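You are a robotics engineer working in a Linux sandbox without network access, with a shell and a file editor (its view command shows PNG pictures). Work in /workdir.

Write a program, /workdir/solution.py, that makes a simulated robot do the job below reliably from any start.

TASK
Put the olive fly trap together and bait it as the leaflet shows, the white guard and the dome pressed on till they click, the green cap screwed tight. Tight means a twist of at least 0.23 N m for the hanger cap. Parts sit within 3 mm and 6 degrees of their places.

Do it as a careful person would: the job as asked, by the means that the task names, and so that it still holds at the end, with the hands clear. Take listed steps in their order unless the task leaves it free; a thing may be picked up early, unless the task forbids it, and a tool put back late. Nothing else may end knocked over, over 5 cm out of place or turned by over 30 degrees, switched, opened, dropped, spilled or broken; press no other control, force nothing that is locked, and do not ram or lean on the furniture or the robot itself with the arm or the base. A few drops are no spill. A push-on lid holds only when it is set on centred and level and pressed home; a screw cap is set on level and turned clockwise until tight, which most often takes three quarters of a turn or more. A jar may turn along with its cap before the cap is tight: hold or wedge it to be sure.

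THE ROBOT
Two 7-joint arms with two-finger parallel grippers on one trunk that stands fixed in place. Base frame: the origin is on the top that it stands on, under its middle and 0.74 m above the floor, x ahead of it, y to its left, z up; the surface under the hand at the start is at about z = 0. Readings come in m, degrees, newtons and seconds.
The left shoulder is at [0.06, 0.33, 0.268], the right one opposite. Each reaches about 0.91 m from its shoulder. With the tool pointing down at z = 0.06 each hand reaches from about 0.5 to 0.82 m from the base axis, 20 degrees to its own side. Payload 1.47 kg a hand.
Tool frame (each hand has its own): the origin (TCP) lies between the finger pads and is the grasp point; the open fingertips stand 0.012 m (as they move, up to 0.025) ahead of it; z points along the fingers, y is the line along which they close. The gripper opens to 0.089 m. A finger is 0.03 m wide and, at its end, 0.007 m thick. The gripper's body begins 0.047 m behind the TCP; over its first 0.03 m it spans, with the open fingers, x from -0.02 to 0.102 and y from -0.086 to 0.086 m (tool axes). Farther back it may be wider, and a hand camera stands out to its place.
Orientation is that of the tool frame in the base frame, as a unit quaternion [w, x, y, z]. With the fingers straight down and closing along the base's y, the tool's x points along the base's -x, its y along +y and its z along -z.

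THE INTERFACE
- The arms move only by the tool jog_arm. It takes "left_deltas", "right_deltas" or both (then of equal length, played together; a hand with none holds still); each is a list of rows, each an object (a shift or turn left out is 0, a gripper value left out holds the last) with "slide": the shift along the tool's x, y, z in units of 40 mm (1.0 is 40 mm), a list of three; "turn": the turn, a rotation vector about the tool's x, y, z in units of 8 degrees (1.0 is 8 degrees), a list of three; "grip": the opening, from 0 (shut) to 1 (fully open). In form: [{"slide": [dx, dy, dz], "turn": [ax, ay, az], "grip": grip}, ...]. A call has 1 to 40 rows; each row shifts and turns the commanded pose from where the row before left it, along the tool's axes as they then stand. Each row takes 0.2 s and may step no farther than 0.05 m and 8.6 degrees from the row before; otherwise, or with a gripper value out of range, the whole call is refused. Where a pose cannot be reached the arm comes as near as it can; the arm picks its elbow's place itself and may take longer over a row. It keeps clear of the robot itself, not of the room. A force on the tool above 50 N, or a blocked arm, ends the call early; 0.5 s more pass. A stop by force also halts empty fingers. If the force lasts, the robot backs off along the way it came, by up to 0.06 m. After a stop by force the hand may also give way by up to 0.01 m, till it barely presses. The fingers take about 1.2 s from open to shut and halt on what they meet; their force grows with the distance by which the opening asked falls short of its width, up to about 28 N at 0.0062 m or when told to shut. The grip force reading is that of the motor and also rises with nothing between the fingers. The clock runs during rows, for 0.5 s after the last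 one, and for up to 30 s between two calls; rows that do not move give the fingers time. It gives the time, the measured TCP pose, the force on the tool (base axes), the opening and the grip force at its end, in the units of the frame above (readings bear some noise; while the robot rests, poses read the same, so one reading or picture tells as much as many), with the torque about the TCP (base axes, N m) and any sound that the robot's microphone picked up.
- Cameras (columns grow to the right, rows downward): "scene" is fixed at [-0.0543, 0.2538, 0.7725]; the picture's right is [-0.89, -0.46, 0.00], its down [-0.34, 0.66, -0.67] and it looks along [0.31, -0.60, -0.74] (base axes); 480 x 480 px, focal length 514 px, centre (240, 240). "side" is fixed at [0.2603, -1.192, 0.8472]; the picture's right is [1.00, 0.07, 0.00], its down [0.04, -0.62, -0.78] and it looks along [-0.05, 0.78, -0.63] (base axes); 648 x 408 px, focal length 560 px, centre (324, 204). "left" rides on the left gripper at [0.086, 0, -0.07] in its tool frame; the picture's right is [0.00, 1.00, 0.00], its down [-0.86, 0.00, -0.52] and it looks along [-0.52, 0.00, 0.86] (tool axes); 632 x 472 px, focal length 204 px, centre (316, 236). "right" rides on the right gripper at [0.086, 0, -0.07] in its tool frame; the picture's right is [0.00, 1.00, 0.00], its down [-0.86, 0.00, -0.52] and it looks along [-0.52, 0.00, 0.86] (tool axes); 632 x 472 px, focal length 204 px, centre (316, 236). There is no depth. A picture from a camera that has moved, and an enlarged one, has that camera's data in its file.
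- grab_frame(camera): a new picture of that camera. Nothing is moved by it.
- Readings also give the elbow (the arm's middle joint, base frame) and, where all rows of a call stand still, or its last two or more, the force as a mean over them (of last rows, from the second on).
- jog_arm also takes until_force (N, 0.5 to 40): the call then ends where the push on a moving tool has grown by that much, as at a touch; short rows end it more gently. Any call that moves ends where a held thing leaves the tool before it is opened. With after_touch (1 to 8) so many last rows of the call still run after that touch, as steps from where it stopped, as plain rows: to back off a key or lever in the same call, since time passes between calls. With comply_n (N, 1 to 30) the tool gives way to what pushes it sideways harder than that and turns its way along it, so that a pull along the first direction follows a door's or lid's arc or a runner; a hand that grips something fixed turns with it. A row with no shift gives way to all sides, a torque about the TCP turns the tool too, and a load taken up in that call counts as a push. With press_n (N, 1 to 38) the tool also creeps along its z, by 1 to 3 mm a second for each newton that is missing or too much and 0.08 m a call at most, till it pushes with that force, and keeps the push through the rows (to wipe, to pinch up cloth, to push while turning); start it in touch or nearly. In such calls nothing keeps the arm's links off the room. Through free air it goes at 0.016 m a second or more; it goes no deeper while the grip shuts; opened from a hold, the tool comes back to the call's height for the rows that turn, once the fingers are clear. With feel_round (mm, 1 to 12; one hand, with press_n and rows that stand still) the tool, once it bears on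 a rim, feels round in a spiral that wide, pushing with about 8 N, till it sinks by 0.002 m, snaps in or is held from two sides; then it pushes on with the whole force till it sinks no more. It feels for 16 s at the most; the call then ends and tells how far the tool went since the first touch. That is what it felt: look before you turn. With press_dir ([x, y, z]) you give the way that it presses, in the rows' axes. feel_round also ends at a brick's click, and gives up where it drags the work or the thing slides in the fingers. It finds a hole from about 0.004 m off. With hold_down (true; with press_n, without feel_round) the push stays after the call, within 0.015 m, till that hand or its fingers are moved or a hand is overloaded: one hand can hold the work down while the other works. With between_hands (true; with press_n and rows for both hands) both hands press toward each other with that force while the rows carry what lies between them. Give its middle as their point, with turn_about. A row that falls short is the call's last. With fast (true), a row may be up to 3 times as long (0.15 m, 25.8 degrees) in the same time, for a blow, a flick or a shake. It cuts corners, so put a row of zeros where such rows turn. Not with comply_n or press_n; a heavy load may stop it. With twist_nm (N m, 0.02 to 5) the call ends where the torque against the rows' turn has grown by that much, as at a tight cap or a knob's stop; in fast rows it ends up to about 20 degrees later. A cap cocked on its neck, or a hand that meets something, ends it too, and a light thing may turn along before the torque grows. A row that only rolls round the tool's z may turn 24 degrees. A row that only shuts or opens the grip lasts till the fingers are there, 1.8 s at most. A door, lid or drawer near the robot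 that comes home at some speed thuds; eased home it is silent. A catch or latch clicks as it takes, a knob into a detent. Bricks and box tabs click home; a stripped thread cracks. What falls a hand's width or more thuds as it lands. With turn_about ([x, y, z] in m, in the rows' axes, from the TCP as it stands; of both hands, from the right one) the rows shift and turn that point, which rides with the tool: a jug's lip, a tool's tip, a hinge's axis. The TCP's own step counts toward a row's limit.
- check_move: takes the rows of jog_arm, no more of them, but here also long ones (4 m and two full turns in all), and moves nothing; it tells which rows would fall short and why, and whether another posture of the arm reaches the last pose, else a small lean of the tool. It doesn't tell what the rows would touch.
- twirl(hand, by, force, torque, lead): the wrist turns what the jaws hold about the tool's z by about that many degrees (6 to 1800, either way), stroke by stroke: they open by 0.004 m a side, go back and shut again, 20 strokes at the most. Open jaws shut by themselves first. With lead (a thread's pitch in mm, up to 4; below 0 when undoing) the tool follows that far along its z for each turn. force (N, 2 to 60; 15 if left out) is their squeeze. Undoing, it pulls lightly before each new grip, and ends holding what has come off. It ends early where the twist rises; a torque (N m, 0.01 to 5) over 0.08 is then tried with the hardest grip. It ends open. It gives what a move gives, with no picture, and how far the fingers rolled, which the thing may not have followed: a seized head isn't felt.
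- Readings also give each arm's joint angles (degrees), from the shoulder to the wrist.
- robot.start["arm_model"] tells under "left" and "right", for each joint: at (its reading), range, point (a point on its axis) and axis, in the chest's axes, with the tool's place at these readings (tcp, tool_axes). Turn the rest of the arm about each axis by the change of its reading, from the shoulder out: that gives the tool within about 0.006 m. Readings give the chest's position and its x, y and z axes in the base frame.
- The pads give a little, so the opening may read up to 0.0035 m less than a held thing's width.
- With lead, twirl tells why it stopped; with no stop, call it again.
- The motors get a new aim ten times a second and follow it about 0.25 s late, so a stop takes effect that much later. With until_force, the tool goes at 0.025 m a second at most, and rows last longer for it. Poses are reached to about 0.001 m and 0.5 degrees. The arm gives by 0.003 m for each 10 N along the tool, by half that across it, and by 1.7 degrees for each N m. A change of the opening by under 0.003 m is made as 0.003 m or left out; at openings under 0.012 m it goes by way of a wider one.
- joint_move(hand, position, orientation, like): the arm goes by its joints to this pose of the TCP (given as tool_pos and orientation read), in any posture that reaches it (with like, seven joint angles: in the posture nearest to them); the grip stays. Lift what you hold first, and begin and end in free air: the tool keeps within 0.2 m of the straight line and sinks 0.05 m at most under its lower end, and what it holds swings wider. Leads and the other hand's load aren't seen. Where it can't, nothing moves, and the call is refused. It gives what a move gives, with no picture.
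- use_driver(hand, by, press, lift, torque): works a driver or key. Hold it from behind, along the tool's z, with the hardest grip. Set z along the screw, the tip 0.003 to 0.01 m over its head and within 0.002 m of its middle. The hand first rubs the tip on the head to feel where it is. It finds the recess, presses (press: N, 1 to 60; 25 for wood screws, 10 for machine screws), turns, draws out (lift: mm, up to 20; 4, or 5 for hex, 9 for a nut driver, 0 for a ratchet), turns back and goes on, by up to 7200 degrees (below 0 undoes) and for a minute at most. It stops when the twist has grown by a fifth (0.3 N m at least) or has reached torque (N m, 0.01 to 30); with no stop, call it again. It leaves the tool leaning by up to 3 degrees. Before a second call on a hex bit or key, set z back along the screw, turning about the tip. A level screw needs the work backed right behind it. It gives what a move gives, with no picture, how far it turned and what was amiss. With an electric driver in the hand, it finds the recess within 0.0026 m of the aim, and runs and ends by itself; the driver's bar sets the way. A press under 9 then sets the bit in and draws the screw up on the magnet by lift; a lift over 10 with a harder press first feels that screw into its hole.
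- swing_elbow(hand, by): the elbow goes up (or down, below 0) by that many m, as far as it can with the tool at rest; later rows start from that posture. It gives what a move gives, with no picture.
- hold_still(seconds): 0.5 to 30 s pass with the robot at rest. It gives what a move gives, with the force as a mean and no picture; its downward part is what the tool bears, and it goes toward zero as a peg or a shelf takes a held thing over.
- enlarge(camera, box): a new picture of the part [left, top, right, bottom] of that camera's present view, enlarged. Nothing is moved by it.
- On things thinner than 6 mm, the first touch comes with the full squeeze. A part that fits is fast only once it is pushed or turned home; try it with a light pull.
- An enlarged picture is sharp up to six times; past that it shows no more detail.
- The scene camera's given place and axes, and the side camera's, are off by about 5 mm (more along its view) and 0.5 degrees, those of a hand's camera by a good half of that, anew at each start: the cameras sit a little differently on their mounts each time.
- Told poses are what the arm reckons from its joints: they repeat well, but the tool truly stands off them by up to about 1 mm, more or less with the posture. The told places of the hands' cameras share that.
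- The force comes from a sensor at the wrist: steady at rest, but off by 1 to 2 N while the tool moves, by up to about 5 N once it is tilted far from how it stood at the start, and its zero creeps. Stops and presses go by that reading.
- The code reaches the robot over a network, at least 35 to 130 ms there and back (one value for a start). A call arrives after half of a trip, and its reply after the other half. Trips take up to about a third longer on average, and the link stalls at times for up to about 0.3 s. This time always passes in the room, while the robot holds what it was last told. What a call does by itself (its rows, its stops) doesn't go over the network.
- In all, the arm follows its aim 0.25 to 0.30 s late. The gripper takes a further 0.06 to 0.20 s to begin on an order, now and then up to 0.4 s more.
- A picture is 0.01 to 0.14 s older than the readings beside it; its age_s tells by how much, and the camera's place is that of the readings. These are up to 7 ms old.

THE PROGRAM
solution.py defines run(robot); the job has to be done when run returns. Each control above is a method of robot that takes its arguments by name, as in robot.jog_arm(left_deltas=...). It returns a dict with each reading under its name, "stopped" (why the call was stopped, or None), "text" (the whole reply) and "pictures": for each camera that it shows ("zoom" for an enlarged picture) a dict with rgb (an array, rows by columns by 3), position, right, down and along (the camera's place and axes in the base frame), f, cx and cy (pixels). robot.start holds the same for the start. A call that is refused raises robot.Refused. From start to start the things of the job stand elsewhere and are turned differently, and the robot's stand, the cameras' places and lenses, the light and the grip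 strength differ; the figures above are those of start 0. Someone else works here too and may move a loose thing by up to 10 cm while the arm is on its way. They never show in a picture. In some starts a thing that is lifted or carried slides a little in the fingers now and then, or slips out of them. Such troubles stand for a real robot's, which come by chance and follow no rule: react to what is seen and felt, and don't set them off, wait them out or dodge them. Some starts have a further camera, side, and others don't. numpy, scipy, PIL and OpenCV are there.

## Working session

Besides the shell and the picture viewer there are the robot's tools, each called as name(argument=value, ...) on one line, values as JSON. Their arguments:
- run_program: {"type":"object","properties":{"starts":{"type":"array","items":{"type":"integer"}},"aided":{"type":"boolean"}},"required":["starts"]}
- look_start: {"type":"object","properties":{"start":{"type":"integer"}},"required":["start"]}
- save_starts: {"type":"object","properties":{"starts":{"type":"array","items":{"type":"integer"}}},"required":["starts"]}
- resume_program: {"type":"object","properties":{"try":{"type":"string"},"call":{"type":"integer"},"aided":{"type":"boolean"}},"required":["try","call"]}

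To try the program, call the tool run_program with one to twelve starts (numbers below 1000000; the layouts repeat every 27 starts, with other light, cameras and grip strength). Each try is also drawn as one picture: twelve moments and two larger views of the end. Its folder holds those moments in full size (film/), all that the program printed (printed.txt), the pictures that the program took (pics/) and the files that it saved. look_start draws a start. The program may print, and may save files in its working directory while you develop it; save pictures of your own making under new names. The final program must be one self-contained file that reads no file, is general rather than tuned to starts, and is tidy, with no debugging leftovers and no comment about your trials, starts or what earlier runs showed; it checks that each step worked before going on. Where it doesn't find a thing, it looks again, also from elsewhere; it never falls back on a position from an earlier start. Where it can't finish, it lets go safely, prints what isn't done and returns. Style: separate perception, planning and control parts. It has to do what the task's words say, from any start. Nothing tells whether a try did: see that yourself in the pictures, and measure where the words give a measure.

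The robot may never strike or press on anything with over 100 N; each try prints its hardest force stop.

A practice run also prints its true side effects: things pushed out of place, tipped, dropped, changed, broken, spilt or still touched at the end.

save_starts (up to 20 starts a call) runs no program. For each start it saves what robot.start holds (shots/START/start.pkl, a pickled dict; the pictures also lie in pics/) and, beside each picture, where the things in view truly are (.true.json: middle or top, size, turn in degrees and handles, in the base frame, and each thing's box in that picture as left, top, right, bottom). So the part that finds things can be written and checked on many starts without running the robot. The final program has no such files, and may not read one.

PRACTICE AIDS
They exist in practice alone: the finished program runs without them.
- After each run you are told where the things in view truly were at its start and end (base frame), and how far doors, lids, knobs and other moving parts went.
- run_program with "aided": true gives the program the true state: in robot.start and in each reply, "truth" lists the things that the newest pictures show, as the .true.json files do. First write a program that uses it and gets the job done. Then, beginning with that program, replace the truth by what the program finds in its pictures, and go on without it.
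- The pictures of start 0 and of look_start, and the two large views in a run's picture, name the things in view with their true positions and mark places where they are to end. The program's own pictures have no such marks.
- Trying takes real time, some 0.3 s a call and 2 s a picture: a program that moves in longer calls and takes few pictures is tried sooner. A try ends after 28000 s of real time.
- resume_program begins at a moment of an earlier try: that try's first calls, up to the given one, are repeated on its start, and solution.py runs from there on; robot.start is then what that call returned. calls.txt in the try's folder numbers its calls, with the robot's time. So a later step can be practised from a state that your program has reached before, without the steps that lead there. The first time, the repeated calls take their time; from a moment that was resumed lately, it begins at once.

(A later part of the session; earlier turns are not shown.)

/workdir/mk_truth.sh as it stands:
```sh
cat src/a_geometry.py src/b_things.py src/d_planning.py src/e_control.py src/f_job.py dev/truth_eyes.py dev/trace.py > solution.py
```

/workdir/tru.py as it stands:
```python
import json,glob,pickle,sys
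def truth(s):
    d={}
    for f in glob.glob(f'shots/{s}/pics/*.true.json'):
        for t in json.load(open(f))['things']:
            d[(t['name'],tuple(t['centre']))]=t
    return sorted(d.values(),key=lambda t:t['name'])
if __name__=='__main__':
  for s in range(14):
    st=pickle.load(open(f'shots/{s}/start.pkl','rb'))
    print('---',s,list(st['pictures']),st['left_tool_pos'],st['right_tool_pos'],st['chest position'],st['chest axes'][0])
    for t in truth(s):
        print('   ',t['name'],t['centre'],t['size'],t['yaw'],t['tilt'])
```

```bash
                if not self.control.take_posture(self.hand, goal, self.planner.posture(self.hand, goal)):
                    raise Setback("the arm finds no way back")
            self.leap(goal)
            self.hand = None

'''+s[b:]
s=s.replace('''                self.lift_to(max(TRAVEL_HEIGHT, self.tool[2, 3] + 0.03))
                self.straighten()
''','''                self.back_off()
''')
s=s.replace('''    def regain(self):''','''    def back_off(self):
        """Draws the open hand away from the table: straight up, or else along the fingers first."""
        tool = self.tool
        for way_out in (UP, -tool[:3, 2]):
            path = [shifted(tool, APPROACH * way_out)]
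            if tool[2, 3] < TRAVEL_HEIGHT - 0.04 and self.planner.strain(self.hand, np.array(path), roll_limit=175)[0] < 2 * (way_out is UP) + 99 * (way_out is not UP):
                pass
        self.lift_to(TRAVEL_HEIGHT)

    def regain(self):''')
a=s.index("    def back_off(self"); b=s.index("    def regain(self")
s=s[:a]+'''    def back_off(self):
        """Draws the empty hand away from the table: along its fingers where it can, then straight up."""
        path = [shifted(self.tool, -APPROACH * self.tool[:3, 2])]
        if self.tool[2, 3] < TRAVEL_HEIGHT - 0.05 and self.planner.route(self.hand, path[0], raised(path[0], 0.01), 0.05):
            if self.control.can_follow(self.hand, path):
                self.control.follow(self.hand, path, 0.015)
        self.lift_to(TRAVEL_HEIGHT)

'''+s[b:]
s=s.replace('''                self.control.follow(hand, self.planner.route(hand, self.tool, lookout, FULL_OPENING) or [], 0.03)
                views.append(self.eyes.wide(hand))
        self.eyes.take_stock(views)
        for hand in HANDS[::-1]:
            self.calibrate(hand)
        return True
''','''                if self.reach(lookout):
                    views.append(self.eyes.wide(hand))
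        self.eyes.take_stock(views)
        return True
''')
a=s.index("    def calibrate(self"); b=s.index("    def review_load(self")
s=s[:a]+'''    def calibrate(self):
        """Looks at the base from three sides, which shows where the hand's camera truly sits."""
        hand, base, views = self.hand, self.world.base, []
        self.control.open(hand, FULL_OPENING)
        for rolls in ((90, 65, 40), (0, 20, -20), (-90, -65, -40)):
            top = self.world.trap_top()
            poses = [tool for gap in (0.07, 0.12) for tool in self.planner.viewpoints(hand, base.frame[:3, 3], top + gap, rolls)]
            if poses and not views:
                self.leap(at_height(poses[0], max(TRAVEL_HEIGHT, poses[0][2, 3])))
            path = next(filter(None, map(self.way_to, poses)), None)
            if path:
                self.control.follow(hand, path)
                if self.eyes.watch_trap(hand):
                    raise Setback("the trap is not where it was")
                views.append(self.eyes.last_view)
        self.eyes.calibrate(hand, views)
        self.calibrated.add(hand)

    def find(self, thing):
        """Makes sure that it is known where a thing is, looking from one place after another."""
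        if thing.frame is not None:
            return
        for hand in sorted(HANDS, key=lambda hand: hand != self.hand):
            self.use(hand)
            near = self.planner.viewpoints(hand, thing.last_place * [1, 1, 0], 0.27, back=0.03)[:2] if thing.last_place is not None else []
            for lookout in near + self.planner.lookouts(hand)[::-1] + self.planner.further_lookouts(hand):
                if self.reach(lookout):
                    self.eyes.glance(hand)
                    if thing.frame is not None:
                        return
        raise Trouble(f"the {thing.shape.name} is nowhere to be seen")

    # ---- taking and leaving things ----

    def mount(self, step):
        """One go at a step. False if something only got to a better place on the table."""
        if not self.load:
            self.find(self.world.base)
            self.find(step.thing)
            self.pick(self.world.base if self.trap_stands_badly() else step.thing, step)
        if self.load.thing is not step.thing or not self.insert(step):
            self.set_down()
            return False
        if step.thing.shape is CAP:
            self.screw_tight(step)
        step.thing.frame = pose([*(self.tool @ self.load.hold)[:2, 3], step.home], np.eye(3))
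        self.let_go(0.0045 if step.thing.shape is TABLET else 0.012)
        if step.thing.shape in (GUARD, DOME):
            self.press_home(step)
        self.check(step)
        return True

    def trap_stands_badly(self):
        """Whether the trap had better be moved before the next steps. That is easiest while the base is bare."""
        moves = sum(thing is self.world.base for thing, _ in self.tried)
        bare = len(self.world.trap()) == 1
        cost = max(min(self.planner.seating_costs(step.thing, seat_of(step)).values()) for step in self.steps[:1 + bare])
        return cost > (1.2 if bare else 4.0) + 2 * moves or len(self.tried) > 5 and not moves

    def rank(self, thing, grasps):
        """Grasps by their cost, with those like ones that were tried before put back."""
        def cost(grasp):
            return grasp.cost + sum(0.8 for tried, other in self.tried if tried is thing and other.hand == grasp.hand
                                    and np.abs(other.tool - grasp.tool).max() < 0.3 and apart(other.tool, grasp.tool) < 0.015)
        return sorted(grasps, key=cost)

    def choose_grasp(self, thing, step):
        """The best grasp that the robot can carry out, with the route to the pose above it."""
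        seating = self.planner.seating_grasps(thing, seat_of(step)) if thing is step.thing else []
        seating = [grasp for grasp in seating if grasp.cost < 3.0 + len(self.tried)]
        for plan in (lambda: seating, lambda: self.planner.staging_grasps(thing)):
            grasps = self.rank(thing, plan())
            for grasp in sorted(grasps[:40], key=lambda grasp: (grasp.cost > grasps[0].cost + 1.5, grasp.hand != grasps[0].hand)):
                self.use(grasp.hand)
                if grasps is not seating and grasp in seating and grasp.hand not in self.calibrated:
                    self.calibrate()
                entry = shifted(grasp.tool, APPROACH * grasp.way_out)
                above = at_height(entry, max(TRAVEL_HEIGHT, entry[2, 3]))
                if apart(self.tool, above) > 0.12:
                    self.leap(above)
                for goal in (above, entry):
                    path = self.way_to(goal, [entry, grasp.tool], grasp.opening)
                    if path:
                        return grasp, path
        raise Setback("no hand can take it where it is")

    def pick(self, thing, step):
        was = thing.frame
        grasp, path = self.choose_grasp(thing, step)
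        hand = grasp.hand
        self.control.open(hand, grasp.opening)
        self.control.follow(hand, path)
        if self.eyes.glance(hand, thing):
            raise Setback("things are not where they were")
        clear = max(0.035, (thing.middle[2] + thing.shape.top / 2 + 0.04 - grasp.tool[2, 3]) / grasp.way_out[2])
        entry, hover = (shifted(grasp.tool, length * grasp.way_out) for length in (APPROACH, min(clear, APPROACH)))
        self.control.follow(hand, [follow_thing(tool, was, thing) for tool in (entry, hover)])
        if self.eyes.watch(hand, thing):
            raise Setback("it is not where it was")
        self.tried.append((thing, grasp))
        self.control.follow(hand, [follow_thing(shifted(hover, -0.005 * grasp.way_out), was, thing)])
        if self.control.feel_down(hand, follow_thing(grasp.tool, was, thing), stride=0.004):
            raise Setback("the fingers met something")
        if self.eyes.watch(hand, thing):
            raise Setback("it is not where it was")
        goal = follow_thing(grasp.tool, was, thing)
        if np.linalg.norm(goal[:3, 3] - self.tool[:3, 3]) > 0.0008:
            self.control.follow(hand, [goal])
        if not self.control.shut(hand, grasp.width):
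            self.control.open(hand, max(grasp.opening, self.control.opening(hand) + 0.008))
            raise Setback("the fingers did not close on it as they should")
        self.load = Load(thing, hold_of(thing, self.tool), grasp.width)
        self.world.place(thing, None)
        self.eyes.note_hold(hand, self.load)

    def let_go(self, spare):
        self.control.open(self.hand, self.load.width + spare)
        self.load = None

'''+s[b:]
s=s.replace('''        seating = self.planner.seating_grasps(thing, seat_of(step)) if thing is step.thing else []
        seating = [grasp for grasp in seating if grasp.cost < 3.0 + len(self.tried)]
        for plan in (lambda: seating, lambda: self.planner.staging_grasps(thing)):
            grasps = self.rank(thing, plan())
            for grasp in sorted(grasps[:40], key=lambda grasp: (grasp.cost > grasps[0].cost + 1.5, grasp.hand != grasps[0].hand)):
                self.use(grasp.hand)
                if grasps is not seating and grasp in seating and grasp.hand not in self.calibrated:
                    self.calibrate()
''','''        for seating in (True, False) if thing is step.thing else (False,):
            if seating:
                grasps = [grasp for grasp in self.planner.seating_grasps(thing, seat_of(step)) if grasp.cost < 3.0 + len(self.tried)]
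            else:
                grasps = self.planner.staging_grasps(thing)
            grasps = self.rank(thing, grasps)[:12 if seating else 60]
            for grasp in sorted(grasps, key=lambda grasp: (grasp.cost // 2, grasp.hand != grasps[0].hand)):
                self.use(grasp.hand)
                if seating and grasp.hand not in self.calibrated:
                    self.calibrate()
''')
a=s.index("    def set_down(self"); b=s.index("    # ---- putting things together")
s=s[:a]+'''    def choose_set_down(self):
        """A pose that leaves what is held on the table, upright if that can be done, and the route to just above it."""
        load, step = self.load, self.steps[0]
        takers = HANDS
        if load.thing is not self.world.base and self.world.base.frame is not None:
            takers = [hand for hand, cost in self.planner.seating_costs(step.thing, seat_of(step)).items() if cost < 3] or HANDS
        shunned = [grasp.tool[:3, 3] for thing, grasp in self.tried if thing is load.thing]
        upright = float(np.clip(upright_lean(load.hold), *LEAN_RANGE))
        leans = [upright] * (abs(upright - upright_lean(load.hold)) <= load.thing.shape.rights_from + 3)
        for lean in leans + [attitude(self.tried[-1][1].tool)[1]]:
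            for _, tool in self.planner.set_downs(self.hand, load, lean, self.tool[:3, 3], shunned, takers)[:90:3]:
                path = self.way_to(raised(tool, 0.015), [tool])
                if path:
                    return tool, path
        raise Setback("there is no spot to put it down on")

    def set_down(self):
        """Leaves what is held on a free spot of the table."""
        hand, thing = self.hand, self.load.thing
        tool, path = self.choose_set_down()
        self.control.follow(hand, path)
        self.review_load()
        yaw, lean = attitude(tool)
        if abs(upright_lean(self.load.hold) - lean) < 25:
            lean = np.clip(upright_lean(self.load.hold), LEAN_RANGE[0] - 2, LEAN_RANGE[1] + 2)
        self.control.follow(hand, [pose(self.tool[:3, 3], tool_axes(yaw, lean))])
        self.control.feel_down(hand, raised(self.tool, -0.03))
        frame = self.tool @ self.load.hold
        self.let_go(0.012)
        self.world.place(thing, thing.shape.settled(frame))
        self.back_off()

'''+s[b:]
s=s.replace('''        above = max(thing.frame[2, 3] + thing.shape.top for thing in self.world.trap()) + 0.012 - step.home
''','''        above = self.world.trap_top() + 0.012 - step.home
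''')
s=s.replace('''            if step.thing.shape is DOME:
                self.travel(*self.planner.beside(hand, self.load, raised(tool, above)))
            else:
                self.travel(raised(tool, above))
''','''            stops = self.planner.beside(hand, self.load, raised(tool, above)) if step.thing.shape is DOME else [raised(tool, above)]
            if not any(map(self.reach, stops)):
                return None
''')
s=s.replace("abs(upright - upright_lean(load.hold)) <= load.thing.shape.rights_from + 3)","load.thing.shape.stays_up(upright - upright_lean(load.hold)))")
open(p,'w').write(s)

p='src/d_planning.py'; s=open(p).read()
s=s.replace("stands = abs(upright_lean(load.hold) - lean) <= load.thing.shape.rights_from + 3","stands = load.thing.shape.stays_up(upright_lean(load.hold) - lean)")
s=s.replace("(abs(lean - final) <= shape.rights_from)","shape.stays_up(1.2 * (lean - final))")
open(p,'w').write(s)

p='src/b_things.py'; s=open(p).read()
s=s.replace('''

BASE = Shape(''','''
    def stays_up(self, tilt):
        """Whether the part ends on its feet when it is let go on the table at this tilt."""
        return bool(abs(tilt) <= self.rights_from)

    def settled(self, frame):
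        """The frame in which the part comes to rest when it is let go on the table."""
        axis = frame[:3, 2]
        tilt = 0.0 if self.stays_up(angle_between(axis, UP) - 10) else self.lying_tilt
        axis = np.cos(np.radians(tilt)) * UP + np.sin(np.radians(tilt)) * level_direction(heading(axis))
        return self.resting(carry(frame, self.middle), axis, frame[:3, 0])


BASE = Shape(''',1)
s=s.replace("rights_from=0.0","rights_from=3.0").replace("rights_from=22","rights_from=27").replace("rights_from=15","rights_from=18")
s=s.replace('''    def place(self''','''    def trap_top(self):
        return max(0.0 if thing.seat is None else thing.seat[2, 3] + thing.shape.top for thing in self.trap()[1:] + [self.base]) or BASE.top

    def place(self''')
s=s.replace('''max(0.0 if thing.seat is None else thing.seat[2, 3] + thing.shape.top for thing in self.trap()[1:] + [self.base]) or BASE.top''','''max([BASE.top] + [thing.seat[2, 3] + thing.shape.top for thing in self.trap()[1:]])''')
open(p,'w').write(s)

p='dev/truth_eyes.py'; s=open(p).read()
s=s.replace("s.world.move_base(f)","s.world.place(th,f)").replace("def lose(s,thing,place): thing.frame=None;","def lose(s,thing,place): s.world.place(thing,None);")
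s=s.replace("return shifted(load.hold,d*[1,0,1])","return shifted(load.hold,d*[1,0,1])")
open(p,'w').write(s)
EOF
cat > t2.py <<'EOF'
import pickle,time,sys,numpy as np
from solution import *
from tru import truth
class Rb:
    class Refused(Exception): pass
def R(x): return np.round(x,2).tolist()
for s in map(int,sys.argv[1:]):
    r=Rb(); r.start=pickle.load(open(f'shots/{s}/start.pkl','rb')); r.start['truth']=truth(s)
    j=Job(r); j.eyes.take_stock([truth(s)]); P=j.planner; W=j.world
    print('---',s,'base',R(W.base.middle[:2]))
    while j.steps:
        st=j.steps[0]; t=time.time()
        th=W.base if j.trap_stands_badly() else st.thing
        g=[x for x in P.seating_grasps(th,seat_of(st)) if x.cost<3+len(j.tried)] if th is st.thing else []; kind='seat'
        if not g: g=P.staging_grasps(th); kind='STAGE'
        if not g or len(j.tried)>4: print(th.shape.name,'NO GRASP',th.middle); j.steps.pop(0); j.tried=[]; th.frame=None; continue
        b=g[0]; load=Load(th,hold_of(th,b.tool),b.width); at=th.middle; j.tried.append((th,b))
        entry=shifted(b.tool,APPROACH*b.way_out); r0=P.route(b.hand,P.lookouts(b.hand)[1],at_height(entry,0.2),b.opening) or P.route(b.hand,P.lookouts(b.hand)[1],entry,b.opening)
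        W.place(th,None); j.hand=b.hand; j.load=load; j.control.tool=lambda h:b.tool; j.control.opening=lambda h:b.width; j.control.can_follow=lambda h,p:True
        if kind=='seat':
            pl=P.placings(b.hand,load,seat_of(st)); tool=pl[0][1]; rt=j.way_to(raised(tool,0.06)); th.seat=seat_of(st); W.place(W.base,W.base.frame); j.steps.pop(0); j.tried=[]
        else:
            try: tool,rt=j.choose_set_down(); W.place(th,th.shape.settled(tool@load.hold))
            except Setback as e: print('   NO SET DOWN'); tool=b.tool; rt=None; W.place(th,th.shape.settled(tool@load.hold))
        j.load=None
        if kind!='seat' or not rt or not r0 or b.cost>1.5: print('%-11s'%th.shape.name,R(at[:2]),kind,len(g),b.hand,R(b.cost),R(np.round(attitude(b.tool))),R(b.way_out[2]),round(b.opening-b.width,3),'in',r0 and len(r0),'| put',R(tool[:3,3]),R(np.round(attitude(tool))),'tilt',round(th.tilt),'| route',rt and (len(rt),R(max(p[2,3] for p in rt))),'t %.1f'%(time.time()-t))
EOF
sh mk_truth.sh; (python t2.py 0 1 2 3 4 5 6 > /tmp/a.txt 2>&1 &  python t2.py 7 8 9 10 11 12 13 > /tmp/b.txt 2>&1; wait); cat /tmp/a.txt /tmp/b.txt
```

```text
--- 0 base [0.28, -0.16]
tablet      [0.2, -0.39] STAGE 132 right 1.03 [-210.0, 20.0] 1.0 0.018 in 9 | put [0.37, -0.52, 0.03] [-240.0, 20.0] tilt 0 | route (13, 0.08) t 2.0
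tablet      [0.16, -0.18] STAGE 696 left 0.85 [-45.0, 30.0] 1.0 0.018 in None | put [0.19, 0.05, 0.03] [-240.0, 30.0] tilt 0 | route (19, 0.07) t 5.4
hanger cap  [0.24, -0.49] STAGE 52 right 0.57 [-173.0, 34.0] 1.0 0.018 in 10 | put [0.34, -0.66, 0.03] [-240.0, -56.0] tilt 0 | route (13, 0.06) t 1.3
--- 1 base [0.36, 0.28]
tablet      [0.23, 0.26] STAGE 532 left 1.1 [-225.0, 20.0] 1.0 0.018 in 9 | put [0.37, 0.42, 0.03] [-60.0, 20.0] tilt 0 | route (19, 0.09) t 2.5
hanger cap  [0.26, -0.22] STAGE 118 left 0.57 [-168.0, 34.0] 1.0 0.018 in 44 | put [0.37, -0.18, 0.03] [-240.0, -56.0] tilt 0 | route (12, 0.06) t 0.9
--- 2 base [0.21, -0.05]
tablet      [0.06, -0.23] STAGE 8 right 3.74 [-90.0, 30.0] 1.0 0.018 in 15 | put [0.37, -0.39, 0.03] [60.0, 30.0] tilt 0 | route (33, 0.16) t 2.3
hanger cap  [0.24, -0.41] STAGE 88 right 4.49 [-145.0, 28.0] 1.0 0.018 in 10 | put [0.33, -0.49, 0.03] [-120.0, 28.0] tilt 90 | route (9, 0.05) t 1.8
hanger cap  [0.33, -0.49] STAGE 148 right 0.57 [60.0, 34.0] 1.0 0.018 in 14 | put [0.42, -0.56, 0.03] [-210.0, -56.0] tilt 0 | route (12, 0.06) t 1.1
--- 3 base [0.28, 0.04]
dome        [0.22, -0.32] STAGE 562 right 0.75 [-180.0, 20.0] 1.0 0.018 in 9 | put [0.31, -0.22, 0.12] [-180.0, 20.0] tilt 90 | route (10, 0.13) t 2.3
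dome NO GRASP [ 0.31  -0.225  0.068]
hanger cap  [0.08, -0.07] STAGE 8 left 5.92 [-253.0, 10.0] 1.0 0.018 in None | put [0.22, -0.12, 0.03] [-210.0, 10.0] tilt 90 | route (10, 0.05) t 2.9
hanger cap  [0.21, -0.12] STAGE 240 left 0.57 [-210.0, 34.0] 1.0 0.018 in 36 | put [0.34, -0.25, 0.03] [-240.0, -56.0] tilt 0 | route (11, 0.06) t 1.9
--- 4 base [0.23, -0.08]
lure cage   [0.15, -0.27] STAGE 149 left 1.29 [-150.0, 40.0] 0.77 0.018 in 47 | put [0.35, -0.25, 0.04] [-120.0, 40.0] tilt 82 | route (12, 0.06) t 2.3
lure cage   [0.34, -0.25] STAGE 216 right 0.87 [65.0, 28.0] 1.0 0.018 in 17 | put [0.42, -0.61, 0.04] [-210.0, -54.0] tilt 82 | route (24, 0.1) t 1.4
lure cage   [0.43, -0.61] STAGE 82 right 3.66 [-234.0, -42.0] 1.0 0.018 in 18 | put [0.3, -0.62, 0.04] [30.0, 40.0] tilt 82 | route (12, 0.06) t 1.3
lure cage   [0.31, -0.61] STAGE 116 right 0.54 [-14.0, 28.0] 1.0 0.018 in 21 | put [0.33, -0.66, 0.04] [-240.0, -54.0] tilt 82 | route (16, 0.06) t 1.0
lure cage   [0.34, -0.67] STAGE 74 right 0.76 [-229.0, -42.0] 1.0 0.018 in 21 | put [0.2, -0.68, 0.04] [-210.0, 40.0] tilt 82 | route (11, 0.06) t 1.3
lure cage NO GRASP [ 0.19       -0.675       0.01629349]
hanger cap  [0.38, -0.48] STAGE 92 right 0.58 [17.0, 34.0] 1.0 0.018 in 18 | put [0.45, -0.55, 0.03] [-210.0, -56.0] tilt 0 | route (16, 0.06) t 1.6
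--- 5 base [0.19, 0.01]
lure cage   [0.23, 0.32] STAGE 590 left 0.47 [-180.0, 20.0] 1.0 0.018 in 8 | put [0.37, 0.31, 0.05] [-90.0, 20.0] tilt 82 | route (12, 0.06) t 3.0
lure cage   [0.37, 0.31] STAGE 232 left 0.47 [90.0, 28.0] 1.0 0.018 in 12 | put [0.39, 0.07, 0.04] [-210.0, -54.0] tilt 82 | route (15, 0.06) t 1.3
lure cage   [0.4, 0.07] STAGE 164 left 0.84 [-221.0, -42.0] 1.0 0.018 in 19 | put [0.38, -0.04, 0.04] [-240.0, 40.0] tilt 82 | route (17, 0.06) t 1.3
lure cage   [0.37, -0.02] STAGE 238 left 0.47 [54.0, 28.0] 1.0 0.018 in 27 | put [0.39, -0.13, 0.04] [-240.0, -54.0] tilt 82 | route (11, 0.08) t 1.1
lure cage   [0.4, -0.14] STAGE 178 right 0.47 [-48.0, 28.0] 1.0 0.018 in 16 | put [0.48, -0.29, 0.04] [-180.0, -54.0] tilt 82 | route (16, 0.08) t 1.1
lure cage NO GRASP [ 0.49       -0.295       0.01629349]
hanger cap  [0.27, -0.37] STAGE 118 right 4.37 [-148.0, 20.0] 1.0 0.018 in 7 | put [0.37, -0.31, 0.03] [90.0, 20.0] tilt 90 | route (18, 0.05) t 1.5
hanger cap  [0.37, -0.3] STAGE 232 right 0.57 [-90.0, 34.0] 1.0 0.018 in 12 | put [0.48, -0.29, 0.03] [-180.0, -56.0] tilt 0 | route (11, 0.06) t 1.0
--- 6 base [0.22, 0.17]
base        [0.22, 0.17] STAGE 460 right 1.13 [-165.0, 0.0] 1.0 0.018 in 40 | put [0.3, 0.13, 0.06] [-60.0, 0.0] tilt 90 | route (15, 0.07) t 1.8
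tablet      [0.11, 0.15] STAGE 419 right 1.42 [-75.0, -20.0] 0.94 0.018 in None | put [0.19, 0.13, 0.03] [-120.0, -20.0] tilt 0 | route (7, 0.08) t 2.2
tablet      [0.27, 0.36] STAGE 662 left 0.57 [-195.0, 20.0] 1.0 0.018 in 6 | put [0.37, 0.3, 0.03] [-240.0, 20.0] tilt 0 | route (9, 0.05) t 2.0
bee guard   [0.21, 0.37] STAGE 196 left 1.43 [-165.0, 30.0] 1.0 0.018 in 9 | put [0.34, 0.28, 0.03] [-90.0, 30.0] tilt 0 | route (15, 0.05) t 1.7
lure cage   [0.1, 0.2] STAGE 464 right 0.94 [-210.0, 30.0] 1.0 0.018 in None | put [0.16, 0.09, 0.04] [-240.0, 30.0] tilt 82 | route (8, 0.06) t 2.6
lure cage   [0.16, 0.1] STAGE 118 right 4.11 [-57.0, 0.0] 1.0 0.018 in None | put [0.19, 0.04, 0.03] [-90.0, 0.0] tilt 82 | route (6, 0.04) t 2.1
lure cage   [0.19, 0.03] STAGE 168 right 0.95 [-90.0, 28.0] 1.0 0.018 in 29 | put [0.45, -0.15, 0.04] [-150.0, -54.0] tilt 82 | route (20, 0.1) t 0.9
lure cage   [0.46, -0.14] STAGE 128 left 0.47 [39.0, 28.0] 1.0 0.018 in 37 | put [0.33, -0.16, 0.04] [-240.0, -54.0] tilt 82 | route (13, 0.06) t 0.9
lure cage   [0.34, -0.17] STAGE 206 right 0.47 [-55.0, 28.0] 1.0 0.018 in 15 | put [0.51, -0.26, 0.04] [-180.0, -54.0] tilt 82 | route (15, 0.06) t 1.0
lure cage NO GRASP [ 0.52       -0.265       0.01629349]
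scent lure  [0.05, 0.2] STAGE 368 left 0.85 [-240.0, 40.0] 1.0 0.018 in 16 | put [0.17, 0.09, 0.04] [-240.0, 40.0] tilt 90 | route (11, 0.06) t 1.9
scent lure  [0.16, 0.1] STAGE 196 left 1.46 [-229.0, 34.0] 1.0 0.018 in 19 | put [0.24, -0.06, 0.04] [-240.0, -56.0] tilt 90 | route (11, 0.06) t 1.1
scent lure  [0.25, -0.08] STAGE 364 left 1.46 [-167.0, 34.0] 1.0 0.018 in 31 | put [0.33, -0.12, 0.04] [-240.0, -56.0] tilt 90 | route (12, 0.06) t 1.0
scent lure  [0.34, -0.14] STAGE 346 right 1.46 [-77.0, 34.0] 1.0 0.018 in 15 | put [0.47, -0.16, 0.04] [-150.0, -56.0] tilt 90 | route (11, 0.06) t 1.1
scent lure  [0.49, -0.14] STAGE 106 right 1.46 [89.0, 34.0] 1.0 0.018 in 17 | put [0.5, -0.26, 0.04] [-180.0, -56.0] tilt 90 | route (14, 0.06) t 1.0
scent lure NO GRASP [ 0.52  -0.265  0.008]
hanger cap  [0.16, -0.18] STAGE 124 left 0.57 [-185.0, 34.0] 1.0 0.018 in 42 | put [0.28, -0.08, 0.03] [-240.0, -56.0] tilt 0 | route (11, 0.06) t 0.9
--- 7 base [0.16, -0.14]
base        [0.16, -0.14] STAGE 344 left 1.39 [-165.0, 10.0] 1.0 0.018 in 39 | put [0.25, -0.09, 0.06] [60.0, 10.0] tilt 90 | route (19, 0.08) t 1.4
hanger cap  [0.37, -0.53] STAGE 132 right 1.98 [-257.0, 28.0] 1.0 0.018 in 13 | put [0.34, -0.66, 0.03] [-240.0, -58.0] tilt 0 | route (11, 0.07) t 0.8
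--- 8 base [0.26, -0.26]
base        [0.26, -0.26] STAGE 296 right 1.49 [-165.0, 10.0] 1.0 0.018 in 8 | put [0.34, -0.01, 0.06] [-120.0, 10.0] tilt 90 | route (18, 0.13) t 1.3
bee guard   [0.11, -0.23] STAGE 87 left 2.21 [-120.0, 40.0] 0.77 0.018 in 44 | put [0.22, -0.15, 0.03] [-150.0, 40.0] tilt 0 | route (9, 0.05) t 1.8
hanger cap  [0.44, -0.44] STAGE 108 right 0.57 [-48.0, 34.0] 1.0 0.018 in 18 | put [0.36, -0.6, 0.03] [-210.0, -56.0] tilt 0 | route (19, 0.13) t 1.0
--- 9 base [0.3, -0.26]
base        [0.3, -0.26] STAGE 574 right 1.07 [-120.0, 0.0] 1.0 0.018 in 9 | put [0.27, 0.07, 0.06] [-60.0, 0.0] tilt 90 | route (23, 0.13) t 0.8
tablet      [0.13, -0.13] seat 32 left 1.05 [75.0, 0.0] 1.0 0.018 in None | put [0.26, 0.03, 0.1] [-264.0, 0.0] tilt 90 | route (12, 0.18) t 0.8
tablet      [0.14, -0.22] STAGE 425 right 1.06 [-120.0, 30.0] 1.0 0.018 in 13 | put [0.31, -0.24, 0.03] [-240.0, 30.0] tilt 0 | route (15, 0.09) t 1.8
hanger cap  [0.19, -0.63] STAGE 148 right 0.57 [-164.0, 34.0] 1.0 0.018 in 19 | put [0.28, -0.71, 0.03] [-240.0, -56.0] tilt 0 | route (11, 0.06) t 0.8
--- 10 base [0.18, 0.08]
tablet      [0.24, 0.36] STAGE 502 left 0.69 [-165.0, 20.0] 1.0 0.018 in 7 | put [0.37, 0.34, 0.03] [-240.0, 20.0] tilt 0 | route (10, 0.05) t 2.1
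tablet      [0.24, 0.27] STAGE 740 left 0.65 [-180.0, 20.0] 1.0 0.018 in 8 | put [0.37, 0.31, 0.03] [-240.0, 20.0] tilt 0 | route (11, 0.05) t 2.3
tablet      [0.37, 0.32] seat 52 right 0.6 [-195.0, 0.0] 1.0 0.018 in None | put [0.16, 0.06, 0.04] [-128.0, 0.0] tilt 0 | route (19, 0.1) t 1.2
hanger cap  [0.2, -0.3] STAGE 88 right 0.6 [-141.0, 34.0] 1.0 0.018 in 9 | put [0.48, -0.25, 0.03] [-180.0, -56.0] tilt 0 | route (16, 0.06) t 1.2
--- 11 base [0.22, -0.22]
base        [0.22, -0.22] STAGE 176 right 1.82 [-150.0, 10.0] 1.0 0.018 in 10 | put [0.3, -0.19, 0.06] [-150.0, 10.0] tilt 90 | route (7, 0.08) t 1.7
tablet      [0.03, -0.09] STAGE 108 left 2.85 [-195.0, 40.0] 1.0 0.018 in 39 | put [0.19, 0.03, 0.03] [-150.0, 40.0] tilt 0 | route (12, 0.09) t 2.2
bee guard   [0.05, -0.18] STAGE 248 right 1.66 [-120.0, 30.0] 1.0 0.018 in 17 | put [0.19, 0.03, 0.03] [-120.0, 30.0] tilt 0 | route (19, 0.09) t 2.4
lure cage   [0.07, 0.1] seat 12 left 2.47 [-240.0, 0.0] 1.0 0.018 in 21 | put [0.24, -0.22, 0.13] [-195.0, 0.0] tilt 90 | route (25, 0.21) t 0.5
base NO GRASP [ 0.31  -0.185  0.063]
--- 12 base [0.27, 0.18]
tablet      [0.22, 0.36] STAGE 368 left 0.74 [-150.0, 30.0] 1.0 0.018 in 8 | put [0.34, 0.47, 0.03] [-90.0, 30.0] tilt 0 | route (11, 0.05) t 2.3
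bee guard   [0.16, 0.19] STAGE 318 right 2.27 [-210.0, 20.0] 0.94 0.018 in 42 | put [0.34, 0.04, 0.03] [-120.0, 20.0] tilt 0 | route (17, 0.09) t 1.7
hanger cap  [0.19, -0.21] STAGE 124 left 4.47 [-182.0, 28.0] 1.0 0.018 in 44 | put [0.27, -0.12, 0.03] [-240.0, 28.0] tilt 90 | route (10, 0.05) t 1.6
hanger cap  [0.27, -0.12] STAGE 214 right 0.57 [-60.0, 34.0] 1.0 0.018 in 16 | put [0.34, 0.01, 0.03] [-120.0, -56.0] tilt 0 | route (11, 0.06) t 1.0
--- 13 base [0.23, -0.22]
base        [0.23, -0.22] STAGE 290 right 1.56 [-150.0, 10.0] 1.0 0.018 in 10 | put [0.34, -0.59, 0.06] [60.0, 10.0] tilt 90 | route (30, 0.13) t 1.7
dome        [0.16, -0.47] STAGE 486 right 0.71 [-240.0, 20.0] 1.0 0.018 in 12 | put [0.13, -0.62, 0.12] [30.0, 20.0] tilt 90 | route (11, 0.13) t 2.2
dome        [0.13, -0.62] STAGE 36 right 4.09 [-164.0, 0.0] 1.0 0.018 in 19 | put [0.05, -0.75, 0.08] [60.0, 0.0] tilt 90 | route (16, 0.1) t 2.3
dome        [0.07, -0.7] STAGE 52 right 0.57 [60.0, 34.0] 1.0 0.018 in 35 | put [0.09, -0.65, 0.11] [-210.0, -56.0] tilt 90 | route (12, 0.15) t 1.0
dome        [0.1, -0.65] STAGE 88 right 1.76 [-45.0, 34.0] 1.0 0.018 in 25 | put [0.31, 0.06, 0.11] [-120.0, -56.0] tilt 90 | route (62, 0.26) t 1.1
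dome        [0.31, 0.06] STAGE 110 left 0.57 [59.0, 34.0] 1.0 0.018 in 23 | put [0.34, -0.26, 0.11] [-240.0, -56.0] tilt 90 | route (25, 0.2) t 1.6
dome NO GRASP [ 0.34  -0.265  0.068]
hanger cap  [0.29, -0.4] STAGE 106 right 2.02 [-265.0, 20.0] 1.0 0.018 in 11 | put [0.4, -0.06, 0.04] [-150.0, -58.0] tilt 0 | route (27, 0.09) t 1.0
```

```bash
cd /workdir && sed -i 's/tilt = 0.0 if self.stays_up(angle_between(axis, UP) - 10) else self.lying_tilt/tilt = 0.0 if angle_between(axis, UP) < self.rights_from + 10 else self.lying_tilt/' src/b_things.py && sh mk_truth.sh; (python t2.py 0 1 2 3 4 5 6 > /tmp/a.txt 2>&1 &  python t2.py 7 8 9 10 11 12 13 > /tmp/b.txt 2>&1; wait); cat /tmp/a.txt /tmp/b.txt | grep -v "hanger cap.* 0.57"
```

```text
--- 0 base [0.28, -0.16]
tablet      [0.2, -0.39] STAGE 132 right 1.03 [-210.0, 20.0] 1.0 0.018 in 9 | put [0.37, -0.52, 0.03] [-240.0, 20.0] tilt 0 | route (13, 0.08) t 3.2
tablet      [0.16, -0.18] STAGE 696 left 0.85 [-45.0, 30.0] 1.0 0.018 in None | put [0.19, 0.05, 0.03] [-240.0, 30.0] tilt 0 | route (19, 0.07) t 4.1
--- 1 base [0.36, 0.28]
tablet      [0.23, 0.26] STAGE 532 left 1.1 [-225.0, 20.0] 1.0 0.018 in 9 | put [0.37, 0.42, 0.03] [-60.0, 20.0] tilt 0 | route (19, 0.09) t 3.0
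--- 2 base [0.21, -0.05]
tablet      [0.06, -0.23] STAGE 8 right 3.74 [-90.0, 30.0] 1.0 0.018 in 15 | put [0.37, -0.39, 0.03] [60.0, 30.0] tilt 0 | route (33, 0.16) t 4.3
hanger cap  [0.24, -0.41] STAGE 88 right 4.49 [-145.0, 28.0] 1.0 0.018 in 10 | put [0.33, -0.49, 0.03] [-120.0, 28.0] tilt 90 | route (9, 0.05) t 1.5
--- 3 base [0.28, 0.04]
dome        [0.22, -0.32] STAGE 562 right 0.75 [-180.0, 20.0] 1.0 0.018 in 9 | put [0.31, -0.22, 0.12] [-180.0, 20.0] tilt 0 | route (10, 0.13) t 2.0
hanger cap  [0.08, -0.07] STAGE 8 left 5.92 [-253.0, 10.0] 1.0 0.018 in None | put [0.22, -0.12, 0.03] [-210.0, 10.0] tilt 90 | route (10, 0.05) t 2.0
--- 4 base [0.23, -0.08]
lure cage   [0.15, -0.27] STAGE 149 left 1.29 [-150.0, 40.0] 0.77 0.018 in 47 | put [0.35, -0.25, 0.04] [-120.0, 40.0] tilt 0 | route (12, 0.06) t 1.8
hanger cap  [0.38, -0.48] STAGE 92 right 0.58 [17.0, 34.0] 1.0 0.018 in 18 | put [0.45, -0.55, 0.03] [-210.0, -56.0] tilt 0 | route (16, 0.06) t 1.0
--- 5 base [0.19, 0.01]
lure cage   [0.23, 0.32] STAGE 590 left 0.47 [-180.0, 20.0] 1.0 0.018 in 8 | put [0.37, 0.31, 0.05] [-90.0, 20.0] tilt 0 | route (12, 0.06) t 2.3
hanger cap  [0.27, -0.37] STAGE 118 right 4.37 [-148.0, 20.0] 1.0 0.018 in 7 | put [0.37, -0.31, 0.03] [90.0, 20.0] tilt 90 | route (18, 0.05) t 1.6
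--- 6 base [0.22, 0.17]
base        [0.22, 0.17] STAGE 460 right 1.13 [-165.0, 0.0] 1.0 0.018 in 40 | put [0.3, 0.13, 0.06] [-60.0, 0.0] tilt 0 | route (15, 0.07) t 1.9
tablet      [0.11, 0.15] STAGE 409 right 1.42 [-75.0, -20.0] 0.94 0.018 in None | put [0.34, 0.28, 0.03] [-90.0, -20.0] tilt 0 | route (21, 0.09) t 2.7
tablet      [0.27, 0.36] STAGE 678 left 0.57 [-195.0, 20.0] 1.0 0.018 in 6 | put [0.34, 0.27, 0.03] [-240.0, 20.0] tilt 0 | route (9, 0.05) t 2.1
bee guard   [0.21, 0.37] STAGE 196 left 1.43 [-165.0, 30.0] 1.0 0.018 in 9 | put [0.34, 0.28, 0.03] [-90.0, 30.0] tilt 0 | route (15, 0.05) t 1.7
lure cage   [0.1, 0.2] STAGE 416 left 0.98 [-225.0, 30.0] 1.0 0.018 in 14 | put [0.17, 0.05, 0.05] [-240.0, 30.0] tilt 0 | route (10, 0.06) t 2.0
scent lure  [0.05, 0.2] STAGE 364 left 0.85 [-240.0, 40.0] 1.0 0.018 in 16 | put [0.17, 0.06, 0.04] [-240.0, 40.0] tilt 0 | route (12, 0.06) t 1.8
--- 7 base [0.16, -0.14]
base        [0.16, -0.14] STAGE 344 left 1.39 [-165.0, 10.0] 1.0 0.018 in 39 | put [0.25, -0.09, 0.06] [60.0, 10.0] tilt 0 | route (19, 0.08) t 2.3
hanger cap  [0.37, -0.53] STAGE 132 right 1.98 [-257.0, 28.0] 1.0 0.018 in 13 | put [0.34, -0.66, 0.03] [-240.0, -58.0] tilt 0 | route (11, 0.07) t 0.8
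--- 8 base [0.26, -0.26]
base        [0.26, -0.26] STAGE 296 right 1.49 [-165.0, 10.0] 1.0 0.018 in 8 | put [0.34, -0.01, 0.06] [-120.0, 10.0] tilt 0 | route (18, 0.13) t 1.4
bee guard   [0.11, -0.23] STAGE 87 left 2.21 [-120.0, 40.0] 0.77 0.018 in 44 | put [0.16, -0.1, 0.03] [-210.0, 40.0] tilt 0 | route (13, 0.05) t 2.0
--- 9 base [0.3, -0.26]
base        [0.3, -0.26] STAGE 574 right 1.07 [-120.0, 0.0] 1.0 0.018 in 9 | put [0.27, 0.07, 0.06] [-60.0, 0.0] tilt 0 | route (23, 0.13) t 0.7
tablet      [0.13, -0.13] seat 64 left 1.05 [75.0, 0.0] 1.0 0.018 in None | put [0.26, 0.03, 0.04] [59.0, 0.0] tilt 0 | route (12, 0.1) t 0.6
tablet      [0.14, -0.22] STAGE 425 right 1.06 [-120.0, 30.0] 1.0 0.018 in 13 | put [0.31, -0.24, 0.03] [-240.0, 30.0] tilt 0 | route (15, 0.09) t 1.7
--- 10 base [0.18, 0.08]
tablet      [0.24, 0.36] STAGE 502 left 0.69 [-165.0, 20.0] 1.0 0.018 in 7 | put [0.37, 0.34, 0.03] [-240.0, 20.0] tilt 0 | route (10, 0.05) t 2.3
tablet      [0.24, 0.27] STAGE 740 left 0.65 [-180.0, 20.0] 1.0 0.018 in 8 | put [0.37, 0.31, 0.03] [-240.0, 20.0] tilt 0 | route (11, 0.05) t 2.2
tablet      [0.37, 0.32] seat 52 right 0.6 [-195.0, 0.0] 1.0 0.018 in None | put [0.16, 0.06, 0.04] [-128.0, 0.0] tilt 0 | route (19, 0.1) t 1.0
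hanger cap  [0.2, -0.3] STAGE 88 right 0.6 [-141.0, 34.0] 1.0 0.018 in 9 | put [0.48, -0.25, 0.03] [-180.0, -56.0] tilt 0 | route (16, 0.06) t 1.1
--- 11 base [0.22, -0.22]
base        [0.22, -0.22] STAGE 176 right 1.82 [-150.0, 10.0] 1.0 0.018 in 10 | put [0.3, -0.19, 0.06] [-150.0, 10.0] tilt 0 | route (7, 0.08) t 1.8
tablet      [0.03, -0.09] STAGE 108 left 2.85 [-195.0, 40.0] 1.0 0.018 in 39 | put [0.19, 0.02, 0.03] [-210.0, 40.0] tilt 0 | route (11, 0.09) t 1.9
bee guard   [0.05, -0.18] STAGE 248 right 1.66 [-120.0, 30.0] 1.0 0.018 in 17 | put [0.19, 0.03, 0.03] [-180.0, 30.0] tilt 0 | route (20, 0.07) t 1.9
hanger cap  [0.02, -0.45] STAGE 32 right 0.73 [59.0, 34.0] 1.0 0.018 in 17 | put [0.25, 0.05, 0.03] [-120.0, -56.0] tilt 0 | route (75, 0.16) t 1.3
--- 12 base [0.27, 0.18]
tablet      [0.22, 0.36] STAGE 368 left 0.74 [-150.0, 30.0] 1.0 0.018 in 8 | put [0.34, 0.47, 0.03] [-90.0, 30.0] tilt 0 | route (11, 0.05) t 2.2
bee guard   [0.16, 0.19] STAGE 318 right 2.27 [-210.0, 20.0] 0.94 0.018 in 42 | put [0.34, 0.04, 0.03] [-120.0, 20.0] tilt 0 | route (17, 0.09) t 1.9
hanger cap  [0.19, -0.21] STAGE 124 left 4.47 [-182.0, 28.0] 1.0 0.018 in 44 | put [0.27, -0.12, 0.03] [-240.0, 28.0] tilt 90 | route (10, 0.05) t 1.7
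--- 13 base [0.23, -0.22]
base        [0.23, -0.22] STAGE 290 right 1.56 [-150.0, 10.0] 1.0 0.018 in 10 | put [0.34, -0.59, 0.06] [60.0, 10.0] tilt 0 | route (30, 0.13) t 0.8
dome        [0.16, -0.47] STAGE 486 right 0.71 [-240.0, 20.0] 1.0 0.018 in 12 | put [0.13, -0.62, 0.12] [30.0, 20.0] tilt 0 | route (11, 0.13) t 1.7
hanger cap  [0.29, -0.4] STAGE 98 right 4.41 [-265.0, 0.0] 1.0 0.018 in 10 | put [0.38, -0.3, 0.04] [-120.0, 0.0] tilt 90 | route (17, 0.05) t 1.2
```

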